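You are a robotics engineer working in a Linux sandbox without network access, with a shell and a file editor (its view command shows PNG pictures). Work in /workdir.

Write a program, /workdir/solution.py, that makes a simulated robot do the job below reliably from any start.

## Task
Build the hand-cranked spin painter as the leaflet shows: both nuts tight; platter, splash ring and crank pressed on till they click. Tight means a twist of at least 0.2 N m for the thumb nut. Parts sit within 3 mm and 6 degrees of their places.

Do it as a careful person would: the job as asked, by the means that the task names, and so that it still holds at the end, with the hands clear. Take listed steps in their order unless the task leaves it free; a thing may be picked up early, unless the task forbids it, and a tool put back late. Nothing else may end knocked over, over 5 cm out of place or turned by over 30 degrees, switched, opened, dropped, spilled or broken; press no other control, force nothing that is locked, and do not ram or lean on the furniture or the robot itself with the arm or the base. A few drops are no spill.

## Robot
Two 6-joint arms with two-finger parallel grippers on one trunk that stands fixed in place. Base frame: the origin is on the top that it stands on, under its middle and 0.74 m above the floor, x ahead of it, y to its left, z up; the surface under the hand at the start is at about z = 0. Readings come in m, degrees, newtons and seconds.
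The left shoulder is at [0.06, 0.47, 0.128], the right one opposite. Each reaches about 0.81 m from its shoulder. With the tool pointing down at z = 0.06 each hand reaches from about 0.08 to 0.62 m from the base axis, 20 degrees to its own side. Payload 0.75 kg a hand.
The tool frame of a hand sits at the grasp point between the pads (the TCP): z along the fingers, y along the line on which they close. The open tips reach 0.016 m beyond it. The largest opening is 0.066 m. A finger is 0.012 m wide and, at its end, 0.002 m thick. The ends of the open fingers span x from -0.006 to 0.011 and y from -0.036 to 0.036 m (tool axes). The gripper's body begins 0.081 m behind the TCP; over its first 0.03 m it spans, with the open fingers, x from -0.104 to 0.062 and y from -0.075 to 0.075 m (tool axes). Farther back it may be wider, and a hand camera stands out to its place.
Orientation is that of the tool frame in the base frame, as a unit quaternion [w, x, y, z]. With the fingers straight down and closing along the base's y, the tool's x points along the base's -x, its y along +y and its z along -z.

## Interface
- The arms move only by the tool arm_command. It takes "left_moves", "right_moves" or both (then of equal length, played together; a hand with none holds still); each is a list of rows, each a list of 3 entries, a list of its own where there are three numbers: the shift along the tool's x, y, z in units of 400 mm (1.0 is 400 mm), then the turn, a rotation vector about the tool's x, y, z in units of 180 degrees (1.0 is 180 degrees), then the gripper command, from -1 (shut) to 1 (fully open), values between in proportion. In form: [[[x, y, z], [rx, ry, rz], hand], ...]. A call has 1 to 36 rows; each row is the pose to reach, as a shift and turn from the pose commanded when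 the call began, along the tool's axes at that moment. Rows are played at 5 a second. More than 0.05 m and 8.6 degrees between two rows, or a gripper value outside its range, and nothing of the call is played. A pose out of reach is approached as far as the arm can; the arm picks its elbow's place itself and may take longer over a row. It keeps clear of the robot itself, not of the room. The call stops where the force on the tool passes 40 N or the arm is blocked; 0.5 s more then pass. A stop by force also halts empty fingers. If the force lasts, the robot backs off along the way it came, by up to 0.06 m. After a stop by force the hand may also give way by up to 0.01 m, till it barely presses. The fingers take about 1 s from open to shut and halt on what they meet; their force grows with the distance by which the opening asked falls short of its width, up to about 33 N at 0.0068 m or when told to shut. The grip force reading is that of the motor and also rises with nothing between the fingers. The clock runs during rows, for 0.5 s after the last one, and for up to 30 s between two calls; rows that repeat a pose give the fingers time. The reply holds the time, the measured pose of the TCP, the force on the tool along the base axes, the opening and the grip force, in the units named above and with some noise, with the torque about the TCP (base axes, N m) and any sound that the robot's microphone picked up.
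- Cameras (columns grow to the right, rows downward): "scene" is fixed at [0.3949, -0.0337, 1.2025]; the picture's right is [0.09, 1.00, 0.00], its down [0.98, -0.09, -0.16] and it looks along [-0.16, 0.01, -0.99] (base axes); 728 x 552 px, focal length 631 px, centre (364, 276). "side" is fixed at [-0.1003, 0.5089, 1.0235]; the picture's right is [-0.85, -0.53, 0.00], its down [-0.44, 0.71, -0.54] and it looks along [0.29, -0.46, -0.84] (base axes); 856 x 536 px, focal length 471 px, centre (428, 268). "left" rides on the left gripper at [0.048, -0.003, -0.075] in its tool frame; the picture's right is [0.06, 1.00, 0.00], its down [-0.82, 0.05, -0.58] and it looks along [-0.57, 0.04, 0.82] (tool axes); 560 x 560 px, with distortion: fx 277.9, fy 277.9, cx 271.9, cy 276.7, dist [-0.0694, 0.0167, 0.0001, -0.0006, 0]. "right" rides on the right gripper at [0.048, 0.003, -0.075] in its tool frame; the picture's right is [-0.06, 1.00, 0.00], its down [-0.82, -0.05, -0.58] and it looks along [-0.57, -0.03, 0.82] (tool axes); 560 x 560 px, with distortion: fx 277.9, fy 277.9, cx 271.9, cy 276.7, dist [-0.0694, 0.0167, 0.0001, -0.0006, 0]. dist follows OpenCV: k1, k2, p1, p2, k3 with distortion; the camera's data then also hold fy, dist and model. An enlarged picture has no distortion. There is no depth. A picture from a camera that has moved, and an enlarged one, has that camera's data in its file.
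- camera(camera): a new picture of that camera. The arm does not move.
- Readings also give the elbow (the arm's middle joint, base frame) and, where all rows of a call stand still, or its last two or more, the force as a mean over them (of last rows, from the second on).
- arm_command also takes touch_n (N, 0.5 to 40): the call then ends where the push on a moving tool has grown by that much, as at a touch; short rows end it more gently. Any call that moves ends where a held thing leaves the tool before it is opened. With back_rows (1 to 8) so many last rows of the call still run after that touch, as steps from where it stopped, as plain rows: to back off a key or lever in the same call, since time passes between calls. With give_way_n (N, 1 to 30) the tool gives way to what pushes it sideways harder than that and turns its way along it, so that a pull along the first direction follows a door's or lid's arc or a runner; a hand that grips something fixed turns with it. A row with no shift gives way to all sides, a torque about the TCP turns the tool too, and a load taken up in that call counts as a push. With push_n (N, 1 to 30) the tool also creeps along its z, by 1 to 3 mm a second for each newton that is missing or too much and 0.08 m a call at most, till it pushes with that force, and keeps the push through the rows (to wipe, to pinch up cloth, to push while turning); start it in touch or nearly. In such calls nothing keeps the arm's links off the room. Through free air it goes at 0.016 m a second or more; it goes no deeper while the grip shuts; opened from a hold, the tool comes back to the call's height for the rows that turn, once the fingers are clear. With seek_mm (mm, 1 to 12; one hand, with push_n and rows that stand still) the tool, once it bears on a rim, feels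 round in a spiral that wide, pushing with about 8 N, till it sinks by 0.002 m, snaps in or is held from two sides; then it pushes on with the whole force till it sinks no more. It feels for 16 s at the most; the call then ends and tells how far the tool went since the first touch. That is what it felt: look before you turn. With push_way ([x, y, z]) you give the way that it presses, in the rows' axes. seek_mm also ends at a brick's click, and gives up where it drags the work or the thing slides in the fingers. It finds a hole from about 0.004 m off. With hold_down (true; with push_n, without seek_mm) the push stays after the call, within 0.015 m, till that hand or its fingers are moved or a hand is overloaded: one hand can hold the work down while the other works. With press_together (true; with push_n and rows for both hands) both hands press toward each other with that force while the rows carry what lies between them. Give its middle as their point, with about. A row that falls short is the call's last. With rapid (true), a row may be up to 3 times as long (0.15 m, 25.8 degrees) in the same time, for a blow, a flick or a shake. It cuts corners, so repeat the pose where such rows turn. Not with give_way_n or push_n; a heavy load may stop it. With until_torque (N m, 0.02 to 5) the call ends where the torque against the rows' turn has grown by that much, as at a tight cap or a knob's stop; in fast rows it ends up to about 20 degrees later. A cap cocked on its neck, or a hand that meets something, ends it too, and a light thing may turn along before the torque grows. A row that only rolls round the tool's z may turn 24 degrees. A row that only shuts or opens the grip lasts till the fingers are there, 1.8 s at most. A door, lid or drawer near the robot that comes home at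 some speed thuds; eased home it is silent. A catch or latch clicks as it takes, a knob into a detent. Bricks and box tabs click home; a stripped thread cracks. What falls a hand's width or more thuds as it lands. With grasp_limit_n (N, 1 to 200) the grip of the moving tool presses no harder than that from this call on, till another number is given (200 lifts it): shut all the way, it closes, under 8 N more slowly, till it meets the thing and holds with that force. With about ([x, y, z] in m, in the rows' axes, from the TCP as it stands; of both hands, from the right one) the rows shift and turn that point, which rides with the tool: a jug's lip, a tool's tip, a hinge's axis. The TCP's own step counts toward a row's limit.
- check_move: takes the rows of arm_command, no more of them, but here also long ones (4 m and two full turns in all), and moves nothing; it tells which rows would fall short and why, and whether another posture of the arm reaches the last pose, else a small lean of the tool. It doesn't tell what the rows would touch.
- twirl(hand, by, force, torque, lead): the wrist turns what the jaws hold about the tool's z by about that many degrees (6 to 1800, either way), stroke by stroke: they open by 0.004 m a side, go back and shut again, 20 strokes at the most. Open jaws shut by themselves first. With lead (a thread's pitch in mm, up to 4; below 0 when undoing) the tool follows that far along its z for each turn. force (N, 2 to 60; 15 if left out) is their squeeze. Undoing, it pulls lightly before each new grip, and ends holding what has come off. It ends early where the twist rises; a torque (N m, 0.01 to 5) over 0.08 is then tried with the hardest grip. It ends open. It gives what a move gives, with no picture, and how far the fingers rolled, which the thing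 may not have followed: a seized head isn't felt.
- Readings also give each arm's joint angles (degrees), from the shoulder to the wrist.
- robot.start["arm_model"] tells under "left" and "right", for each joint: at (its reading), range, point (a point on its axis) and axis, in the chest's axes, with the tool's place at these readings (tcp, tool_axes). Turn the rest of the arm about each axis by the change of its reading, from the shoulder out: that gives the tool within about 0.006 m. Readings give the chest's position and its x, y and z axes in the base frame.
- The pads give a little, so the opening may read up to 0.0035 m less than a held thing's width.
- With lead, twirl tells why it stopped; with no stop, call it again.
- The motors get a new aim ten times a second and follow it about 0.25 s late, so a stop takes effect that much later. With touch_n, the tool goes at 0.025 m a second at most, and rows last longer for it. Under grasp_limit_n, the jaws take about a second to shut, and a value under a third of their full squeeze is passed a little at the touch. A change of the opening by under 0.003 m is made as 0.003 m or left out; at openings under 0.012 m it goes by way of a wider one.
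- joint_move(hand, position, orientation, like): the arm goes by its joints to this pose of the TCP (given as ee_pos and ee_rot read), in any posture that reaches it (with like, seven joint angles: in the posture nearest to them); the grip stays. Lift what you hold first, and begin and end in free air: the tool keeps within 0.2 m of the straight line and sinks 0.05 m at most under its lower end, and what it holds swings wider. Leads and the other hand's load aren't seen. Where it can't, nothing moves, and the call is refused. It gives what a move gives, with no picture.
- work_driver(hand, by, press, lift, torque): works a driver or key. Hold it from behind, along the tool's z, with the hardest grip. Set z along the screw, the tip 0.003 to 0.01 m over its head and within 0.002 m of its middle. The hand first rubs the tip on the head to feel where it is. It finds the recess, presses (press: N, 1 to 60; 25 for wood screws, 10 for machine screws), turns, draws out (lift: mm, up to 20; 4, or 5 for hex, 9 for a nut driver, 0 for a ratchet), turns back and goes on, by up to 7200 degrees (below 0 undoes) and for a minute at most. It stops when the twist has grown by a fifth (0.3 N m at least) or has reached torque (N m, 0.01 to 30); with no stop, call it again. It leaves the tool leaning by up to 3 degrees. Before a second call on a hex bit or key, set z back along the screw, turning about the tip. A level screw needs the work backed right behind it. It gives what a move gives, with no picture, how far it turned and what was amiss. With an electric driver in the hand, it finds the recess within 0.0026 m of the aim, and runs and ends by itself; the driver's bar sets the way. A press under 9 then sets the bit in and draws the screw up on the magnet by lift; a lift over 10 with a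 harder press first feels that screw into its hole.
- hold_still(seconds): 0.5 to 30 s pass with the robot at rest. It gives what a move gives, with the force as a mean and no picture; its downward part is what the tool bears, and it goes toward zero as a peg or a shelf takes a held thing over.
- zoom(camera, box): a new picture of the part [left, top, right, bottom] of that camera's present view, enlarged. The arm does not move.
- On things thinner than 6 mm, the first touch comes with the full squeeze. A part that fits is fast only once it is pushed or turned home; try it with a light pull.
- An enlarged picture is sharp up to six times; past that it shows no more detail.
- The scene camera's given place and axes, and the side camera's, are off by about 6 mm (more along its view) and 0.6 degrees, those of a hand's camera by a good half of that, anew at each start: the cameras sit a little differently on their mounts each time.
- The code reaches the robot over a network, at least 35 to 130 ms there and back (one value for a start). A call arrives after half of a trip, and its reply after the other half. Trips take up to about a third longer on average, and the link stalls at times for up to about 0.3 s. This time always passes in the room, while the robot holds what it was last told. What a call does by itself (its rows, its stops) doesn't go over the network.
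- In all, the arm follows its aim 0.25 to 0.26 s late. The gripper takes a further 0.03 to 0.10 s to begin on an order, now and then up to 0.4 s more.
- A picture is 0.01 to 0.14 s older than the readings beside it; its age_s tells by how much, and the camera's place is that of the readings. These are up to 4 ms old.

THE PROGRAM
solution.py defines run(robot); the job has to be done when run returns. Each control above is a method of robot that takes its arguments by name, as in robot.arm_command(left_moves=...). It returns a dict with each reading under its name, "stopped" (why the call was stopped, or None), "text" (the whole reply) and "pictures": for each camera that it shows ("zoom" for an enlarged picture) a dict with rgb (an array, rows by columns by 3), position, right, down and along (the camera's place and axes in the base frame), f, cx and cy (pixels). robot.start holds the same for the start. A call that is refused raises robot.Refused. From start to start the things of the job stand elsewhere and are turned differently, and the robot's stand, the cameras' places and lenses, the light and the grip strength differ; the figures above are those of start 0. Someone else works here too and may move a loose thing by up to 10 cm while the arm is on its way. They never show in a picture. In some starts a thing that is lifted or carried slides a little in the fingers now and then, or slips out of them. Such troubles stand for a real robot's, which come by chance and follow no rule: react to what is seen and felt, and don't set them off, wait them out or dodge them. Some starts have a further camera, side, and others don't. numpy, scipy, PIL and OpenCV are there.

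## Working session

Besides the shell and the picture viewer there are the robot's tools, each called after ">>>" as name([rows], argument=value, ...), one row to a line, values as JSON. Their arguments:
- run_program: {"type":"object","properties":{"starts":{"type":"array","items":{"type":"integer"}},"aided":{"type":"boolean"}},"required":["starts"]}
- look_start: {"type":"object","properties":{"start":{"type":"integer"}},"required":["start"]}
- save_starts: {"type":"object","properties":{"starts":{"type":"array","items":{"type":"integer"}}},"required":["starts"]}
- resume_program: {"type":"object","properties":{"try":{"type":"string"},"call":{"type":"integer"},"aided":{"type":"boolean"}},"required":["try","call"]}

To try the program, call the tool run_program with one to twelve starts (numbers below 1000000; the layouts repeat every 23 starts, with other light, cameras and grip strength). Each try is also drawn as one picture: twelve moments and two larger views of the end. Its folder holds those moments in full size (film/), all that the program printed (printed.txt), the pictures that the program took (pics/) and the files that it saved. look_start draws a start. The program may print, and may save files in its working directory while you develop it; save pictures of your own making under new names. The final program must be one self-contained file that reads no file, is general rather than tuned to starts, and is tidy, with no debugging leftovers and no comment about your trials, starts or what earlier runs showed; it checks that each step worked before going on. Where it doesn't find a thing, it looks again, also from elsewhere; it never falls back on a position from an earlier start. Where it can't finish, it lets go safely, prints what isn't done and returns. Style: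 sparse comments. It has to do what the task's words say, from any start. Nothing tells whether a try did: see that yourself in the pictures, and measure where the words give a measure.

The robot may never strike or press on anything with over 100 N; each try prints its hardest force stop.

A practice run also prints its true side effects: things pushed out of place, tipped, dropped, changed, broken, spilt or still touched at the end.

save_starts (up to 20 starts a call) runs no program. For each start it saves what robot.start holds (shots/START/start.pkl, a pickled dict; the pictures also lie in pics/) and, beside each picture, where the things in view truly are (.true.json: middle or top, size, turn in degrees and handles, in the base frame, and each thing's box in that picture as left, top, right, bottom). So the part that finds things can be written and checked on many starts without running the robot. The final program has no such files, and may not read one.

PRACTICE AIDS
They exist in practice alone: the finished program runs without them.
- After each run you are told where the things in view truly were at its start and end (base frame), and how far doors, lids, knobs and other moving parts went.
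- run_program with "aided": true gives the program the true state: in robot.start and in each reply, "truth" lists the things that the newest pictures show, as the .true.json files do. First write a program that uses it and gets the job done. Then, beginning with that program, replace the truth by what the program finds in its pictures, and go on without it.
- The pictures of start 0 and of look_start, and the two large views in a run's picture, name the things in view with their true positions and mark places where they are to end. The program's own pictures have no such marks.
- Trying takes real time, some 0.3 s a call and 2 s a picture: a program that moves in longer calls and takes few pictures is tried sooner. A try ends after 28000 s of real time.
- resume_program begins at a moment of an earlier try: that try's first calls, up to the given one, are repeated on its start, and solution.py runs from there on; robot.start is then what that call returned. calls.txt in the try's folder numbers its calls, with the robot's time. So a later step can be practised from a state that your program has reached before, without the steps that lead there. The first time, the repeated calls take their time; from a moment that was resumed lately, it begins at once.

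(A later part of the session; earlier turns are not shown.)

```bash
cd /workdir; cat src/j_build.py
```

```text
# ---------------------------------------------------------------- building

HUB = shift(0.3 * MM, 0, PINCH[2, 3])


def likeliest(misses, play):
    """The best place to try for a hole, from where it was expected, after these places have failed."""
    spots = np.mgrid[-3:3.1:0.25, -3:3.1:0.25, 0:1].reshape(3, -1).T * MM
    belief = np.exp(-norm(spots) / (0.6 * MM))
    for miss in misses:
        belief *= 1.03 - np.exp(-(norm((spots - miss)[:, :2]) / play) ** 4)
    return spots[(np.exp(-(norm(spots[:, None] - spots) / (0.9 * play)) ** 2) @ belief).argmax()]


class Workshop(Handling):
    """Fits the parts one by one."""

    ATTEMPTS = 12

    def __init__(self, robot):
        super().__init__(robot)
        self.tried_seat, self.fastened = None, set()

    def work_solids(self):
        return placed([solid for part in self.work for solid in part.solids], inv(self.part(BASE).T))

    def covers(self):
        """What may hide the work: loose parts, and the one that is in the hand or may be on its seat by now."""
        loose, seat = self.room.solids(*self.work), self.tried_seat
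        if self.held:
            return loose + placed(self.held.kind.solids, self.carried)
        return loose + (placed(seat.kind.solids, self.goal(seat)) if seat else [])

    def move_work(self, T):
        """Notes that the base, with all that is on it, stands at this pose."""
        D = T @ inv(self.part(BASE).T)
        for part in self.work:
            part.T = D @ part.T

    def goal(self, seat):
        base, host = self.part(BASE), self.part(seat.host)
        T = base.T @ seat.at
        T[:2, 3] = (host.T @ seat.at if seat.host in (BASE, BRIDGE) else host.T)[:2, 3]
        if seat.kind is CANVAS:
            T[:3, :3] = host.T[:3, :3]
        if seat.kind in MESHES:
            other = self.part(MESHES[seat.kind])
            phase = wrap(yaw_of(other.T) - yaw_of(base.T), other.kind.period) / other.kind.period
            T = T @ turn(2, np.pi + (0.5 - phase) * seat.kind.period)
        return T

    def find_work(self):
        """Looks for the base far and wide, with the fixed camera."""
        base, solids, covers = self.part(BASE), self.work_solids(), self.covers()
        uv = self.fixed["scene"].project(base.T[:3, 3])
        low = np.clip(uv - 160, 0, self.fixed["scene"].size - 320)
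        picture = self.fixed_view("scene", (*low, *(low + 320)))
        starts = [search(solids, base.T @ turn(2, yaw), picture, shift(*base.T[:3, 3]), np.array([0.12, 0.12, 0, 0, 0, 0]))[0]
                  for yaw in np.arange(-40, 41, 5) * DEG]
        fits = [match(solids, T, picture, [8 * MM, 8 * MM, 0, 0, 0, 4 * DEG], others=placed(covers, T @ inv(base.T)))
                for T in [base.T, *starts]]
        T, score = max(fits, key=lambda fit: fit[1] - 0.05 * (fit is not fits[0]))
        dbg('find_work', six(difference(T, base.T)), '%.2f %.2f' % (score, fits[0][1]))
        if score > 0.4:
            self.move_work(T)

    def track(self, seat, least=0.0):
        """Measures where the work stands now, for it slides easily. A smaller move than `least` is ignored."""
        picture, fits, base = self.hand_view(self.active), [], self.part(BASE)
        pivot, others = shift(*self.goal(seat)[:3, 3]), self.covers()
        for reach, swing in ((6 * MM, 1.5 * DEG), (25 * MM, 6 * DEG)):
            fits.append(match(self.work_solids(), base.T, picture, [reach, reach, 0, 0, 0, swing], pivot, others))
            if fits[-1][1] > 0.55:
                break
        T, score = max(fits, key=lambda fit: fit[1])
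        if score < 0.4:
            raise Failed("the base was not where it had been seen")
        if norm(difference(T @ inv(base.T) @ pivot, pivot)[:3]) >= least:
            self.move_work(T)

    def sight(self, seat):
        """Measures the pin or rim that takes this seat's part."""
        self.track(seat)
        if seat.kind is BRIDGE:
            return
        host, board = self.part(seat.host), seat.host in (BASE, BRIDGE)
        mouth = self.goal(seat)[:3, 3] + seat.depth * UP
        pegs = [solid for solid in host.kind.solids[board:] if norm((host.T @ solid.at)[:2, 3] - mouth[:2]) < 3 * MM]
        picture = self.hand_view(self.active, mouth, 20 * MM + host.kind.radius * (seat.host in (PLATTER, TUB)))
        swing = 0 if board else min(host.kind.period / 2, 45 * DEG if seat.kind is CANVAS else 4 * DEG)
        T, score = match(pegs, host.T, picture, [2.5 * MM, 2.5 * MM, 0, 0, 0, swing], others=self.screens(host))
        dbg('sight', six(difference(T, host.T)), '%.2f' % score)
        if score < 0.35:
            raise Failed(f"the place of the {seat.kind.name} is not seen")
        if seat.host is BASE:
            self.move_work(T)
        else:
            host.T = T
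        if seat.kind in MESHES:
            other = self.part(MESHES[seat.kind])
            other.T = match(other.kind.solids, other.T, self.close_up(other.kind, other.T, 5 * MM),
                            [MM, MM, 0, 0, 0, other.kind.period / 2], others=self.screens(other))[0]

    def upright(self, goal):
        """The tool's pose that holds the part where it is, but turned as at the goal."""
        return frame(goal[:3, :3], self.carried[:3, 3]) @ inv(self.hold)

    def wiggle(self, goal, size):
        """Works the held part to and fro in several directions, bearing down lightly."""
        arm, kind, middle = self.active, self.held.kind, shift(*self.carried[:3, 3])
        outward = arm.outward(middle[:3, 3])
        sway = 2.5 * MM / kind.radius * (kind.period > 0)
        strokes = [np.r_[4 * MM * np.cos(a) * outward + 6 * MM * np.sin(a) * np.cross(UP, outward), 0, 0, sway * s]
                   for a, s in zip(np.array([0, 90, 45, 135]) * DEG, (0, 0, 1, -1))]
        steps = [size * k * stroke for stroke in strokes for k in (1, 1, -1, -1, 1, 1, -1, -1)] + [np.zeros(6)]
        q = arm.joints(np.array([nudge(middle, step) @ self.upright(goal) for step in steps]))
        arm.play(arm.rows(arm.lead(q, 0) + arm.give(self.hold, -4.5 * UP), arm.aim))

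    def sink(self, goal, height):
        """Slides the held part down to a height over its seat, wiggling it where it catches."""
        for size in (0, 0.8, 1.0, 1.3, 1.0, 1.5):
            if size:
                self.wiggle(goal, size)
                dbg('wiggled', size, six(difference(self.carried, goal)), self.active.force)
            self.lower(np.r_[self.carried[:2, 3], goal[2, 3] + height], 4 * MM, 4 + 3 * size)
            self.feel()
            dbg('sunk', '%.1f' % (height / MM), six(difference(self.carried, goal)), '%.1f' % (excess(self.held.kind, self.carried, goal) / MM - height / MM), self.active.force)
            if excess(self.held.kind, self.carried, goal) < height + 2.8 * MM:
                return
        raise Failed(f"the {self.held.kind.name} does not go down")

    def enter(self, seat, tool):
        """Sets the held part on its pin, trying elsewhere where it meets the rim. Returns the pose to go on to."""
        kind, misses = seat.kind, []
        leeway = (0.6 if kind.radius > 0.06 else 1.2) * DEG
        goal = self.carry(self.goal(seat), tool, self.room.rise(self.held, self.goal(seat)), leeway)
        for attempt in range(8):
            if kind is not TUB:  # The tub hides the work from the camera.
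                self.track(seat, (0.7 if attempt else 1.2) * MM)
            goal = equivalent(kind, self.goal(seat), goal)
            aim = goal[:3, 3] + likeliest(misses, seat.play)
            self.approach(aim + (seat.depth + 2 * MM) * UP, self.hold, 0.8 * MM)
            for wiggling in (False, True):
                if wiggling:
                    self.wiggle(goal, 0.8)
                    aim[:2] = self.carried[:2, 3]
                self.lower(aim + max(seat.depth - 4.5 * MM, MM) * UP, 2.2 * MM, 3.0)
                self.feel()
                height = excess(kind, self.carried, goal)
                dbg('peck' + 'W' * wiggling, (aim - goal[:3, 3])[:2] / MM, six(difference(self.carried, goal)), '%.1f' % ((height - seat.depth) / MM), self.active.force)
                if height < max(seat.depth - 2.4 * MM, 4 * MM):
                    return goal
                if not wiggling:
                    misses.append(self.carried[:3, 3] - goal[:3, 3])
                if kind is RING or height > seat.depth + (1.2 if attempt else -0.5) * MM:
                    break
            self.lift(11 * MM)
            self.feel()
            if norm(difference(goal, self.carried)[3:]) > 1.3 * leeway:
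                goal = self.carry(goal, tool, seat.depth + 14 * MM, leeway)
        raise Failed(f"the {kind.name} does not go on")

    def press(self, joints):
        """Bears down ever harder, in the posture that `joints` gives, until something clicks."""
        arm = self.active
        arm.sounds.clear()
        for force in (6, 10, 14, 18, 22, 26, 30, 33, 36, 46):
            reply = arm.play(np.linspace(arm.aim, arm.bear(joints(), PINCH, -force * UP), 4)[1:])
            dbg('   press', force, (arm.tool() @ PINCH)[:3, 3] / MM, arm.force, arm.width)
            if reply["stopped"] or arm.sounds:
                break
        arm.relax()
        return bool(arm.sounds)

    def stand_over(self, T, period, tools, rise, opening, skip=()):
        """Brings the better placed hand over a pose, ready to take one of these tool poses on it."""
        room, best = self.room, (Stance(60, None, None), None)
        for arm, G in itertools.product(self.arms.values(), tools):
            options = stances(arm, spun(T, period) @ G, rise)
            if stance := best_stance(room, arm, options, opening, room.obstacles(*skip), best[0].cost):
                best = stance, arm
        stance, arm = best
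        if arm is None:
            raise Failed("no hand can get there")
        room.tried.append(stance.tool)
        self.go(arm, stance.hover, opening)

    def press_ring(self, seat, ring):
        """The ring only snaps under a push through its middle, so the open fingers wedge into its opening."""
        top, middle = shift(z=RING.height) @ flat(*ring.T[:3, 3], yaw_of(self.part(CANVAS).T)), shift(2.5 * MM)
        self.stand_over(top, CANVAS.period, [tool_pose((0, 0, 0), 0) @ inv(middle)], 35 * MM, Arm.OPEN, [ring])
        arm = self.active
        ring.T, score = match(RING.solids, ring.T, self.close_up(RING, ring.T, 10 * MM), [4 * MM, 4 * MM, 0, 0, 0, 0])
        if score < 0.4:
            raise Failed("the splash ring is not seen on the tub")
        point = ring.T[:3, 3] + RING.height * UP
        self.approach(point, middle, MM)
        for depth in np.arange(2, 12, 2) * MM:
            if arm.force[2] < 5:
                arm.glide(point - depth * UP, middle)
                dbg('   down', ((arm.tool() @ middle)[:3, 3] - point) / MM, arm.force, arm.width)
        clicked = arm.force[2] > 3 and self.press(lambda: arm.q)
        arm.play([arm.aim] * 2, arm.opening(Arm.OPEN - 7 * MM))
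        self.lift(45 * MM)
        return clicked

    def regrip(self, nut, hub):
        """Opens, turns the hand back as far as it goes and takes the nut again. Returns the wrist's own drag."""
        arm = self.active
        arm.play([arm.aim], arm.opening(GRIPS[NUT][0].opening))
        arm.anchor()
        arm.roll(-140 * DEG, 22 * DEG)
        drag = -arm.twist
        T, score = match(NUT.solids, nut.T, self.close_up(NUT, nut.T, 6 * MM), [6 * MM, 6 * MM, 2 * MM, 0, 0, 15 * DEG])
        dbg('nut', pose(T), '%.2f' % score, 'hub', (arm.tool() @ hub)[:3, 3] / MM, '%.2f' % arm.twist)
        if score < 0.3:
            raise Failed("the thumb nut is not seen on its post")
        self.move_work(shift(*(T - nut.T)[:2, 3]) @ self.part(BASE).T)
        nut.T, point = T, np.r_[T[:2, 3], 66 * MM]
        if np.any(abs((arm.tool() @ hub)[:3, 3] - point) > np.array([1.2, 1.2, 2]) * MM):
            arm.glide(point + 8 * MM * UP, hub)
            self.approach(point, hub, MM)
        arm.play([arm.lead(arm.q, 0)] * 3, -1.0, grasp_limit_n=200)
        dbg('  gripped', (arm.tool() @ hub)[:3, 3] / MM, arm.width, '%.2f' % arm.twist, arm.force)
        if not GRIPS[NUT][0].fits(arm.width):
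            raise Failed("the fingers missed the thumb nut")
        return drag

    def tighten(self, enough):
        """Turns on, a little at a time, and returns the greatest twist that the wrist gave."""
        arm, twists = self.active, [0.0]
        while len(twists) < 11 and np.mean(twists[-2:]) < enough and arm.aim[5] < 160 * DEG:
            arm.roll(arm.aim[5] + 4 * DEG, 22 * DEG)
            twists.append(arm.twist)
        arm.roll(arm.q[5], 22 * DEG)
        dbg('tighten', np.array(twists), arm.width)
        return np.convolve(twists, (0.5, 0.5)).max()

    def screw(self, seat, nut):
        """Runs the nut down its post stroke by stroke, and tightens it."""
        arm, grip, drags, borne = self.active, GRIPS[NUT][0], [], None
        if (arm.tool() @ PINCH)[2, 3] > nut.T[2, 3] + NUT.height:
            self.stand_over(nut.T, 0, [tool_pose((0, 0, 3 * MM), 0) @ inv(HUB)], HOVER, grip.opening, [nut])
            arm = self.active
        for _ in range(18):
            drags.append(self.regrip(nut, HUB if borne is None else shift(MM) @ HUB))
            if borne is None:
                start = arm.q[5]
                borne = [] if arm.roll(155 * DEG, 12 * DEG, until_torque=0.12)["stopped"] else None
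                nut.T = shift(z=-1.25 * MM * (arm.q[5] - start) / (2 * np.pi)) @ nut.T
                dbg('stroke', '%.0f %.2f' % ((arm.q[5] - start) / DEG, arm.twist), arm.force, arm.width)
                continue
            drag = max(0.05, np.median(drags))
            borne.append(self.tighten(drag + 0.32) - drag)
            if max(borne) > (0.29 if len(borne) < 3 else 0.23):
                break
            if borne[-1] < 0.1:
                borne = None
        arm.play([arm.aim] * 2, arm.opening(grip.opening))
        self.lift(HOVER + NUT.height)
        return max(borne or [0]) > 0.23

    def spot(self, seat):
        """Looks for a part on or over a seat. Returns its pose and how well the picture agrees."""
        kind = seat.kind
        self.track(seat)
        goal, others = self.goal(seat), [solid for part in self.work for solid in part.solids]
        tilt, spin = 3 * DEG * (kind.radius > 0.035), min(kind.period / 2, 15 * DEG if kind is not PLATTER else 45 * DEG)
        picture = self.close_up(kind, shift(z=seat.depth / 2) @ goal, 10 * MM + seat.depth / 2)
        fits = []
        for height in np.arange(0, seat.depth + 3 * MM, 8 * MM):
            fits.append(match(kind.solids, shift(z=height) @ goal, picture, [MM, MM, 5 * MM, tilt, tilt, spin], others=others))
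            if fits[0][1] > 0.6:
                break
        T, score = max(fits, key=lambda fit: fit[1] - 0.08 * (fit is not fits[0]))
        dbg('check', kind.name, six(difference(T, equivalent(kind, goal, T))), '%.2f %.2f' % (score, colour_share(kind, T, picture, others)), 'excess %.1f' % (excess(kind, T, goal) / MM))
        return T, score * (colour_share(kind, T, picture, others) > 0.2)

    def beside(self, seat, part):
        """Whether a loose part is on a seat, or so near that it may hide it."""
        return norm((part.T - self.goal(seat))[:2, 3]) < 15 * MM + part.kind.radius * part.perched

    def seated(self, seat, looking=False):
        """The part that is on a seat's pin, if any; looks from other sides where the first view leaves doubt."""
        kind, goal, grip, views = seat.kind, self.goal(seat), GRIPS[seat.kind][0], []
        near = [part for part in self.room.parts if part.kind is kind and not part.fitted and self.beside(seat, part)]
        self.room.parts = [part for part in self.room.parts if part not in near]
        for k in range(3):
            if k or not looking:
                rise = pick_rise(kind, goal, grip.tools[0]) + seat.depth
                self.stand_over(goal, seat.period, grip.tools, rise, grip.opening)
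            views.append(self.spot(seat))
            if views[-1][1] > 0.55:
                break
        T, score = max(views, key=lambda view: view[1])
        if score > 0.45:
            self.room.parts.append(Part(kind, T, 2.0))
            return self.room.parts[-1]
        self.room.parts += [part for part in near if part.perched and not looking]
        return None

    def examine(self, part):
        """Takes a close look at a part that seems to lie so that no hand can take it."""
        points = apply(part.T, part.kind.hull)
        over = shift(*points.mean(0)[:2], points[:, 2].max() + HOVER)
        self.stand_over(over, 0, [tool_pose((0, 0, 0), 0, lean * DEG) @ inv(PINCH) for lean in (0, 20, 40)], HOVER, Arm.OPEN)
        self.inspect(part)

    def plan(self, seat, stray=None):
        """The next carry: straight to the seat, or by way of a free spot where that spares an awkward reach."""
        room, arms, goals = self.room, self.arms.values(), spun(self.goal(seat), seat.period)
        fitted = sum(part.kind is seat.kind for part in self.work)
        self.search({seat.kind: fitted + 1}, LIKELY)
        loose = [part for part in room.parts if part.kind is seat.kind and not part.fitted]
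        loose = sorted(loose, key=lambda part: -part.score)[:KIT[seat.kind] - fitted]
        loose = [stray] if stray else [part for part in loose if part.score > SURE] or loose
        plans = [plan for part in loose if (plan := plan_carry(room, arms, part, part.T, goals, seat))]
        best = min(plans, key=lambda plan: plan.cost, default=None)
        bound = best.cost - (25 if seat.kind in (WASHER, BRIDGE) else 4) if best else 60
        if bound > 0:
            best = next(filter(None, (plan_relay(room, arms, part, goals, seat, bound) for part in loose)), best)
        if best is None or best.cost > 34:
            bound = 80 if best is None else best.cost
            fallen = [part for part in loose if not upright(part.T)]
            best = next(filter(None, (plan_turn(room, arms, part, goals, seat, bound) for part in fallen)), best)
        if best is None and loose:
            self.examine(loose[0])
        if best is None:
            raise Failed(f"no hand can bring the {seat.kind.name}" if loose else f"the {seat.kind.name} is not found")
        dbg('plan', seat.kind.name, pose(best.part.T), 'direct' if best.seat else 'relay ' + pose(best.goal), best.arm.side, '%.1f %.1f %.1f' % (best.cost, best.pick.cost, best.place.cost), (best.arm.joints(best.pick.tool) / DEG).round(), (best.arm.joints(best.place.tool) / DEG).round())
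        room.tried += [best.pick.tool, best.place.tool]
        return best

    def bring(self, seat, stray):
        """Fetches a part, or takes the one that is caught over the seat, and slides it home."""
        kind = seat.kind
        for _ in range(4):
            if (plan := self.plan(seat, stray)).seat:
                break
            self.take(plan)
            self.set_down(plan.goal, plan.place.tool)
        else:
            raise Failed(f"the {kind.name} cannot be brought into reach")
        if not self.beside(seat, plan.part):
            self.go(plan.arm, plan.place.hover, plan.grip.opening)
            self.sight(seat)
        self.take(plan)
        self.tried_seat = seat
        goal = self.enter(seat, plan.place.tool)
        if kind not in (NUT, RING):
            self.sink(goal, MM + max(0.0, 2 * MM - plan.grip.height))
        if kind in (PLATTER, CRANK) and self.press(lambda: plan.arm.joints(self.upright(goal))):
            self.fastened.add(seat)
        self.release(self.carried if kind is NUT else goal, self.room.rise(plan.part, goal))

    def home(self, seat, part):
        """Whether a part is as far on as it gets before it is screwed or wedged down."""
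        off = difference(part.T, equivalent(part.kind, self.goal(seat), part.T))
        if part.kind is NUT:
            return off[2] < 10 * MM
        pressed = part.kind not in (PLATTER, CRANK) or seat in self.fastened
        return seat in self.fastened or pressed and excess(part.kind, part.T, self.goal(seat)) < 2.6 * MM

    def fit(self, seat):
        kind = seat.kind
        part = self.seated(seat) if self.tried_seat is seat else None
        if not (part and self.home(seat, part)):
            self.bring(seat, part)
            part = self.seated(seat, looking=True)
            if not (part and self.home(seat, part)):
                raise Failed(f"the {kind.name} is not on its seat")
        if kind in (NUT, RING) and seat not in self.fastened:
            if not (self.screw if kind is NUT else self.press_ring)(seat, part):
                raise Failed(f"the {kind.name} is not fast")
            self.fastened.add(seat)
            part = self.seated(seat, looking=True)
            if not part or excess(kind, part.T, self.goal(seat)) > 2.6 * MM:
                self.fastened.remove(seat)
                raise Failed(f"the {kind.name} is not all the way down")
        part.T, part.fitted = flat(*part.T[:2, 3], self.goal(seat)[2, 3], yaw_of(part.T)), True
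        self.tried_seat = None
        spare = [other for other in self.room.parts if other.kind is kind and not other.fitted]
        complete = sum(other.kind is kind for other in self.work) == KIT[kind]
        self.room.parts = [other for other in self.room.parts if not (other in spare and (complete or other.perched))]

    def regroup(self, seat):
        """After a step has failed: frees the hand, steps back and takes stock again."""
        self.upset.add(seat.kind)
        self.free_hand()
        self.park()
        self.find_work()
        for part in self.room.parts:
            part.score = max(0.85 * part.score, *(1.05 * level * (part.score > level) for level in (SURE, LIKELY)))
        self.room.parts = [part for part in self.room.parts if part.fitted or part.score > 0.3]
        self.take_stock(self.overview(), [*{later.kind for later in SEATS[SEATS.index(seat):]}, WASHER_REST])

    def persist(self, seat):
        self.room.tried = []
        for attempt in range(self.ATTEMPTS):
            try:
                if attempt:
                    self.regroup(seat)
                return self.fit(seat)
            except (*TROUBLES, self.robot.Refused) as trouble:
                dbg('TROUBLE', trouble, '' if isinstance(trouble, Failed) else traceback.format_exc())
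                print(f"{seat.kind.name}: {trouble}")
        raise Failed(f"the {seat.kind.name} could not be fitted")

    def withdraw(self):
        """Puts down what the hand still holds and takes the arm clear of the work."""
        for _ in range(3):
            with contextlib.suppress(*TROUBLES, self.robot.Refused):
                self.free_hand()
                return self.park()
        print("The hand could not be taken clear.")
```

```bash
cd /workdir; cat src/i_hands.py src/e_kinds.py
```

```text
# ---------------------------------------------------------------- handling parts

def equivalent(kind, goal, T):
    """The pose nearest to T in which a part looks as it does at the goal."""
    D = inv(goal) @ T
    angle = np.arctan2(D[1, 0] - D[0, 1], D[0, 0] + D[1, 1])
    return goal @ turn(2, angle - wrap(angle, kind.period) if kind.period else angle)


def excess(kind, T, goal):
    """How far the highest point of a part at T stands over where it would at the goal."""
    return (apply(T, kind.hull) - apply(equivalent(kind, goal, T), kind.hull))[:, 2].max()


class Handling(Survey):
    """Takes parts, carries them and lets them go."""

    def __init__(self, robot):
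        super().__init__(robot)
        self.held = self.hold = self.grip = self.pinch = None
        self.origins = {}

    @property
    def carried(self):
        """The pose of the part in the hand."""
        return self.active.tool() @ self.hold

    def close_up(self, kind, T, margin):
        points = apply(T, kind.hull)
        middle = (points.min(0) + points.max(0)) / 2
        return self.hand_view(self.active, middle, norm(points - middle).max() + margin)

    def forget(self, part):
        self.room.parts.remove(part)
        self.missed.append(part)

    def recognise(self, part):
        """The pose of a loose part as seen from close by, or None."""
        kind, upset, relief = part.kind, part.kind in self.upset, self.relief(part)
        picture, others = self.close_up(kind, part.T, 12 * MM), self.screens(part)
        depth = 3 * MM * (picture.T[2, 2] > -0.6)
        best = first = judge(kind, part.T, picture, 8 * MM, others, depth)

        def agreement(T, edges, colour):
            return edges * (colour > 0.2 or edges > 0.62 and (colour > 0.1 or alike(kind, T, part.T)))

        def merit(fit):
            return agreement(*fit) + 0.1 * (fit is first) + 0.1 * relief.allows(kind, fit[0])

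        if best[1] < (0.7 if upset else 0.55):
            poses = list(lookalikes(kind, part.T, picture))
            poses += relief.perches(kind, poses, picture.eye) if upset else []
            best = max([best, *(judge(kind, T, picture, 6 * MM, others, depth) for T in poses)], key=merit)
        if upset and agreement(*best) < 0.6:
            poses = [best[0], *tumbled(kind, part.T, self.hand_view(self.active))]
            freer = rummage(kind, poses, picture, others, self.room.dice)
        else:
            freer = judge(kind, best[0], picture, 3 * MM, others, 6 * MM, 10 * DEG * upset)
        T, edges, colour = freer if agreement(*freer) > agreement(*best) + (0.03 if kind.perched(best[0]) else 0.12) else best
        dbg('inspect', kind.name, pose(T), '%.2f %.2f' % (edges, colour), 'perched %s' % relief.allows(kind, T) if kind.perched(T) else '')
        seen = agreement(T, edges, colour) > (0.42 if relief.allows(kind, T) else 0.6)
        return T if seen and not relief.mimics(kind, T, picture.eye) else None

    def inspect(self, part):
        """Measures a loose part; one that isn't there is forgotten."""
        kind, T = part.kind, self.recognise(part)
        if T is None:
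            self.forget(part)
            raise Failed(f"the {kind.name} was not where it had been seen")
        T = equivalent(kind, T, part.T)
        change = norm(difference(T, part.T) * (0, 0, 20, 1, 1, 0.5))
        part.T, part.score = T, max(part.score, 1.0)
        if change > 0.2:
            part.score = 2.5
            raise Failed(f"the {kind.name} lies otherwise than it had seemed")

    def approach(self, point, at, within=0.6 * MM):
        """Lowers a frame on the tool to a point in ever shorter steps, on a slant that turns no joint back."""
        arm, outward = self.active, self.active.outward(point)
        for attempt in range(3):
            slant = 0.15 * outward - 0.1 * np.sign(arm.slack[0]) * np.cross(UP, outward)
            if attempt:
                arm.glide(point + 12 * MM * (UP + slant), at)
            for _ in range(14):
                height = (arm.tool() @ at)[2, 3] - point[2]
                if height > 3.5 * MM and arm.force[2] > 9:
                    raise Failed("the hand met something on its way down")
                if height < 0.8 * MM or height < 3.5 * MM and arm.force[2] > 5:
                    break
                height = max(0.0, height - np.clip(0.4 * height, 2.2 * MM, 20 * MM))
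                arm.glide(point + height * UP + min(height, 15 * MM) * slant, at)
                dbg('   approach', ((arm.tool() @ at)[:3, 3] - point) / MM, arm.force)
            if norm((arm.tool() @ at)[:2, 3] - point[:2]) < within:
                break

    def lower(self, point, step, force=4.0):
        """Lowers the held part to a point, or until it bears on something."""
        arm, free = self.active, np.clip(self.active.force[2], -1, 2)
        for _ in range(int(abs(self.carried[2, 3] - point[2]) / step) + 5):
            height = self.carried[2, 3] - point[2]
            if height < 0.6 * MM or arm.force[2] > free + force:
                break
            arm.glide(point + max(0.0, height - step) * UP, self.hold)
            dbg('   lower', (self.carried[:3, 3] - point) / MM, arm.force)

    def lift(self, height):
        arm = self.active
        top = (arm.tool() @ PINCH)[:3, 3] + height * UP
        if arm.force[2] > 5 or arm.adrift:
            arm.relax()
        try:
            arm.glide(top, PINCH)
        except Failed:
            arm.travel([self.room.via(arm, arm.q, arm.tool()[2, 3] + height, None)])

    def take(self, plan):
        arm, part = plan.arm, plan.part
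        kind, G = part.kind, inv(part.T) @ plan.pick.tool
        rise = pick_rise(kind, part.T, G)
        self.go(arm, plan.pick.hover, plan.grip.opening)
        self.inspect(part)
        if norm(difference(part.T @ G, arm.tool())[3:]) > 2 * DEG:
            self.go(arm, arm.joints(shift(z=rise) @ part.T @ G))
        self.approach((part.T @ G @ PINCH)[:3, 3], PINCH, 1.5 * MM)
        arm.play([arm.aim] * 3, -1.0, grasp_limit_n=plan.grip.force)
        dbg('grasp width', arm.width, plan.grip.width, arm.reply[arm.side + '_grasp_force'])
        if not plan.grip.fits(arm.width):
            arm.play([arm.aim] * 2, arm.opening(arm.width + 12 * MM))
            self.forget(part)
            raise Failed(f"the fingers missed the {kind.name}")
        self.room.parts.remove(part)
        self.held, self.grip, self.hold = part, plan.grip, inv(arm.tool()) @ part.T
        self.pinch = (G @ PINCH)[:3, 3]
        if not part.perched:
            self.origins[kind] = part.T
        if plan.grip.squares:
            normal = self.hold[:3, abs(self.hold[1, :3]).argmax()]
            self.hold = nudge(PINCH, [0, 0, 0, *np.cross(normal, [0, np.sign(normal[1]), 0])]) @ self.hold
        self.hold[1, 3] -= apply(self.hold, self.pinch)[1]
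        self.lift(max(rise, self.room.rise(part, part.T)))
        if not self.feel():
            raise Failed(f"the {kind.name} is not seen in the fingers")

    def feel(self):
        """Measures how the part lies in the fingers, and tells whether the picture showed it."""
        arm, kind = self.active, self.held.kind
        if not self.grip.fits(arm.width):
            raise Failed(f"the {kind.name} has left the fingers")
        picture = self.close_up(kind, self.carried, 8 * MM)
        tool, fits = arm.tool(picture.joints), []
        pivot = frame(tool[:3, :3], apply(tool @ self.hold, self.pinch))
        spin = 3 * DEG * (kind.period > 0)
        for slide, swing in ((2 * MM, 3 * DEG), (5 * MM, 8 * DEG), (10 * MM, 20 * DEG)):
            spread = [slide, 2 * MM, slide, 3 * DEG, swing, spin]
            fits.append(match(kind.solids, tool @ self.hold, picture, spread, pivot))
            if fits[-1][1] > 0.6:
                break
        T, score = max(fits, key=lambda fit: fit[1] - 0.1 * (fit is not fits[0]))
        dbg('feel', kind.name, six(difference(inv(tool) @ T, self.hold)), '%.2f' % score, 'width', arm.width)
        seen = score > (0.35 if T is fits[0][0] else 0.48)
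        if seen:
            self.hold = inv(tool) @ T
        return seen

    def carry(self, goal, tool, rise, within):
        """Brings the held part down over a pose, with the tool about as planned. Returns that pose."""
        arm, kind = self.active, self.held.kind
        for k in range(4):
            goal = equivalent(kind, goal, tool @ self.hold)
            off = difference(shift(z=rise) @ goal, self.carried)
            dbg('   carry', six(off))
            if k and norm(off[3:]) < within:
                break
            hover = shift(z=rise) @ goal @ inv(self.hold)
            higher = shift(*12 * MM * (UP + 0.15 * arm.outward(goal[:3, 3]))) @ hover
            self.go(arm, arm.joints(hover), load=placed(kind.solids, self.hold), by=arm.joints(higher))
            self.feel()
        return goal

    def release(self, T, rise):
        arm, part = self.active, self.held
        arm.play([arm.aim] * 2, arm.opening(self.grip.opening))
        part.T, self.held = T, None
        self.room.parts.append(part)
        self.lift(rise)

    def set_down(self, goal, tool):
        goal = self.carry(goal, tool, HOVER, 2 * DEG)
        self.approach(goal[:3, 3] + 3 * MM * UP, self.hold, 3 * MM)
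        self.lower(goal[:3, 3] - MM * UP, 2.5 * MM, 2.5)
        goal[:2, 3] = self.carried[:2, 3]
        self.release(goal, pick_rise(self.held.kind, goal, inv(self.hold)))

    def free_hand(self):
        """Lifts the hand clear, and puts what it still holds back where it was, or on a free spot."""
        arm, part, room = self.active, self.held, self.room
        rise = room.rise(part, self.carried) if part else HOVER
        if part and self.grip.fits(arm.width):
            self.lift(rise)
        if not (part and self.grip.fits(arm.width)):
            self.held = None
            if arm and arm.tool()[2, 3] < 0.15:
                if arm.grip == -1:
                    arm.play([arm.aim] * 2, arm.opening(arm.width + 12 * MM))
                self.lift(rise)
            return None
        with contextlib.suppress(Failed):
            self.feel()
        spots = [flat(*spot, 0.0, yaw_of(self.carried)) for spot in free_spots(room, [arm], part)]
        origin = [self.origins.get(part.kind, part.T)]
        for T in origin * (origin[0] is part.T and not part.perched) + spots + origin:
            options = stances(arm, spun(T, part.kind.period) @ inv(self.hold), HOVER)
            if stance := best_stance(room, arm, options, self.grip.opening, room.obstacles(), 60):
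                return self.set_down(T, stance.tool)
        raise Failed(f"there is no place to put the {part.kind.name} down")


# ---------------------------------------------------------------- the kit

SMALL, MEDIUM, LARGE, POST = -58.8, -13.5, 66.8, 145.0
ON_FACE, ON_RIM, ON_HEAD = (0, 0), (90, 0), (180, 0)


def lying(height, slope=0.0, side=1):
    return shift(z=height * MM) @ turn(1, slope * DEG) @ turn(0, side * np.pi / 2)


class Kind:
    """A sort of part: z up from its underside, x along it. It looks alike every `period` degrees.

    `rests` are the poses in which it is laid out, `falls` those (tilt, spin) in which it may end on the table.
    """

    def __init__(self, name, paints, solids, period=0, rests=(), coloured=None, falls=()):
        self.name, self.paints, self.solids, self.period = name, paints.split(), solids, period * DEG
        self.coloured = solids[:coloured]
        points = hull(self.coloured)
        self.coloured_hull = points[ConvexHull(points).vertices]
        self.rests = list(rests) or [np.eye(4)]
        self.hull = hull(solids)
        self.height, self.radius = self.hull[:, 2].max(), norm(self.hull[:, :2]).max()
        self.falls = [self.toppled(*fall) for fall in falls]
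        self.surface = np.concatenate([solid.surface() for solid in solids])
        self.middle = self.surface.mean(0)

    def toppled(self, tilt, spin):
        T = turn(1, tilt * DEG) @ turn(2, spin * DEG)
        return shift(z=-apply(T, self.hull)[:, 2].min()) @ T

    def perched(self, T):
        """Whether a part at this pose must be lying on something other than the table or its own rest."""
        return not any(abs(T[2, 3] - rest[2, 3]) < 3 * MM and abs(tilt_of(T) - tilt_of(rest)) < 6 * DEG
                       for rest in self.rests + self.falls)


def gear(count, *steps):
    heights = [10] + [top for _, top in steps]
    return [Round(1.25 * count + 2.3, 0, 10, count=count)] + [
        Round(radius, low, top, bevel=1) for (radius, top), low in zip(steps, heights)]


BASE = Kind("base", "brown", [Block((-165, -62.3, 0), (165, 62.3, 16.5))]
            + [Round(3, 18, 47, bevel=1, x=x) for x in (SMALL, MEDIUM, LARGE)]
            + [Round(4, 18, 76, bevel=1, x=x) for x in (-POST, POST)], 360, coloured=1)
COLLAR = Kind("axle collar", "white", [Round(10, 0, 8, bore=3.35)], falls=[ON_RIM])
SMALL_GEAR = Kind("small gear", "blue", gear(12, (9.95, 26), (5.9, 50), (4, 60)), 30, falls=[(105, 0)])
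MEDIUM_GEAR = Kind("medium gear", "red", gear(24, (10, 26)), 15)
LARGE_GEAR = Kind("large gear", "yellow", gear(40, (12, 26), (7, 40), (4, 52)), 9)
SPACER = Kind("long spacer", "black", [Round(11, 0, 35, bore=4.45)], falls=[ON_RIM])
BRIDGE = Kind("bridge plate", "white", [Block((-163, -24, 0), (163, 24, 8), [(-POST, 4.7), (POST, 4.7), (LARGE, 7.7)]),
                                        Round(12, 8, 17, bore=6.6, x=SMALL)], 360, [shift(z=12 * MM), np.eye(4)], 1)
WASHER = Kind("washer", "white", [Round(12, 0, 2, bore=4.35)], 0, [shift(z=13 * MM)], falls=[ON_FACE])
NUT = Kind("thumb nut", "brass bronze", [
    Round(13.1, 4.3, 13.3).showing((polygon(13, 12, 15), 4.3), (polygon(13, 12, 15), 13.3), (circle(4.3), 13.3)),
    Round(8, 0, 4.3).showing((circle(8), 0.3), (circle(4.3), 0.3))], 30, coloured=1, falls=[ON_RIM, ON_HEAD])
TUB = Kind("splash tub", "pink", [Round(62, 0, 56, bore=58.85), Round(58.85, 0, 4, bore=15), Round(15.7, 4, 11, bore=12.55)])
PLATTER = Kind("platter", "black sheen", [
    Round(39.4, 12, 14.8).showing((polygon(39.4, 20), 14.5), (polygon(38.4, 20), 15.8)),
    Block((-16.4, -16.4, 15.8), (16.4, 16.4, 25)).showing(
        (polygon(16.4, 4, 45), 15.8), (polygon(16.4, 4, 45), 25), (polygon(15.3, 4, 45), 26.7)),
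    Round(8, 0, 12)], 90, coloured=2, falls=[(21, spin) for spin in (0, 22, 45, 68)])
CANVAS = Kind("small blank canvas", "cream", [Block((-24.9, -24.9, 0), (24.9, 24.9, 17.4))], 90, falls=[ON_RIM])
RING = Kind("splash ring", "white", [
    Round(66.1, 0, 9.2, bore=46.2).showing((circle(66.1), 9.2), (circle(46.2), 6.2)),
    Round(49.4, 9.2, 22.4, bore=46.2).showing((circle(49.4), 22.4), (circle(46.2), 22.4))])
CRANK = Kind("crank", "green", [Round(12, 0, 14, bore=4.15), Block((10, -6.3, 0), (45.8, 6.3, 7)),
                                Round(8, 7, 33.4, bevel=1.8, x=38)], 360,
             [lying(12, 6), lying(12, 6, -1), np.eye(4)], 2)
WASHER_REST = Kind("washer rest", "brown", [Block((-45, -16, 0), (45, 16, 5))]
                   + [Block((x - 5, -16, 5), (x + 5, 16, 13)) for x in (-26, 26)], 180)
BRIDGE_REST = Kind("bridge rest", "brown", [Block((-94, -8, 0), (94, 8, 4))]
                   + [Block((x - 6, -22, 0), (x + 6, 22, 12)) for x in (-100, 100)], 180)
LEAFLET = placed([Block((0, -210, 0), (0.5, 210, 305))], turn(1, 30 * DEG))


class Grip:
    """Where the fingertips pinch a part (mm), and the part's width there.

    With a roll they come from its side. With `squares`, closing them turns the part's faces onto the pads.
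    A `narrow` grip opens them barely wider than the part, for a cramped place.
    """

    def __init__(self, width, z, x=0.0, y=0.0, yaws=(0, 180), force=200, rolls=(0,), pitch=60, squares=False, narrow=False):
        self.width, self.force, self.opening = width * MM, force, min((width + (5 if narrow else 12)) * MM, Arm.OPEN)
        self.height, self.squares, self.narrow = z * MM, squares, narrow
        self.tools = [shift(x * MM, y * MM, z * MM) @ turn(0, roll * DEG) @ turn(2, yaw * DEG)
                      @ tool_pose((4 * MM * np.sin(lean), 0, 5 * MM * abs(np.sin(lean))), 0, lean) @ inv(PINCH)
                      for roll in rolls for yaw in yaws for lean in np.arange(-pitch, pitch + 1, 10) * DEG]

    def fits(self, width):
        return max(self.width - 4.5 * MM, 0.8 * MM) < width < self.width + 3 * MM


def sideways(width, z, x=0.0, up=1):
    """A grip across a round part that lies on its side."""
    return Grip(width, z, x=x, y=-4 * up, yaws=[90, -90], rolls=[-90 * up], pitch=20)


GRIPS = {
    COLLAR: [Grip(20, 2.8, yaws=[0]), sideways(20, 4)],
    SMALL_GEAR: [Grip(19.9, 15, yaws=[0, 15]), sideways(19.9, 20)],
    MEDIUM_GEAR: [Grip(20, 14, yaws=[0])],
    LARGE_GEAR: [Grip(24, 14, yaws=[0])],
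    SPACER: [Grip(22, 20, yaws=[0]), sideways(22, 17.5)],
    BRIDGE: [Grip(48, 1.5), Grip(48, 4, narrow=True)],
    WASHER: [Grip(24, -2.5, yaws=[0])],
    NUT: [Grip(26, 2.5, x=-3.5, yaws=[0], pitch=0), Grip(26, 3, yaws=[0]), Grip(26, 10.5, yaws=[0], rolls=[180]),
          sideways(26, 8)],
    TUB: [Grip(31.4, 5.5, yaws=[0])],
    PLATTER: [Grip(33.4, 17.5, yaws=[0]), Grip(33.4, 17.5, yaws=[0], rolls=[-17, 17], pitch=30, squares=True)],
    CANVAS: [Grip(49.8, 5, yaws=[0], force=12)],
    RING: [Grip(3.2, 11, y=47.8)],
    CRANK: [Grip(24, 5), Grip(16, 22, x=38, yaws=[90, -90]), sideways(16, 22, 38), sideways(16, 22, 38, -1),
            *(Grip(14, 7, y=-5 * up, rolls=np.array([-90, -75, -105]) * up, pitch=40, squares=True) for up in (1, -1))],
}


class Seat:
    """A part's place on the base (mm): where it ends, at what height it meets its host, and how far off it may be then.

    `lean` is how far the hand may lean there, in degrees.
    """

    def __init__(self, kind, x, z, mouth, host=BASE, play=1.1, lean=62, yaw=0, period=None):
        self.kind, self.host, self.depth, self.play, self.lean = kind, host, (mouth - z) * MM, play * MM, lean * DEG
        self.at, self.period = flat(x * MM, 0, z * MM, yaw * DEG), period * DEG if period else kind.period


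SEATS = [*(Seat(COLLAR, x, 18, 47) for x in (SMALL, MEDIUM, LARGE)),
         Seat(SMALL_GEAR, SMALL, 26, 47), Seat(MEDIUM_GEAR, MEDIUM, 26, 47), Seat(LARGE_GEAR, LARGE, 26, 47),
         *(Seat(SPACER, x, 18, 76) for x in (-POST, POST)),
         Seat(BRIDGE, 0, 53, 77),
         *(Seat(WASHER, x, 61, 76) for x in (-POST, POST)),
         *(Seat(NUT, x, 63, 76, lean=5) for x in (-POST, POST)),
         Seat(TUB, SMALL, 61, 70, BRIDGE, play=0.65), Seat(PLATTER, SMALL, 75.7, 86, SMALL_GEAR, lean=15),
         Seat(CANVAS, SMALL, 91, 102.5, PLATTER), Seat(RING, SMALL, 111, 117, TUB, lean=15, yaw=90, period=180),
         Seat(CRANK, LARGE, 66, 78, LARGE_GEAR, lean=15)]
KIT = collections.Counter([BASE, *(seat.kind for seat in SEATS)])
STACKS = {WASHER: WASHER_REST, BRIDGE: BRIDGE_REST}
TWO_FACED = COLLAR, SPACER, WASHER, CANVAS
MESHES = {MEDIUM_GEAR: SMALL_GEAR, LARGE_GEAR: MEDIUM_GEAR}
```

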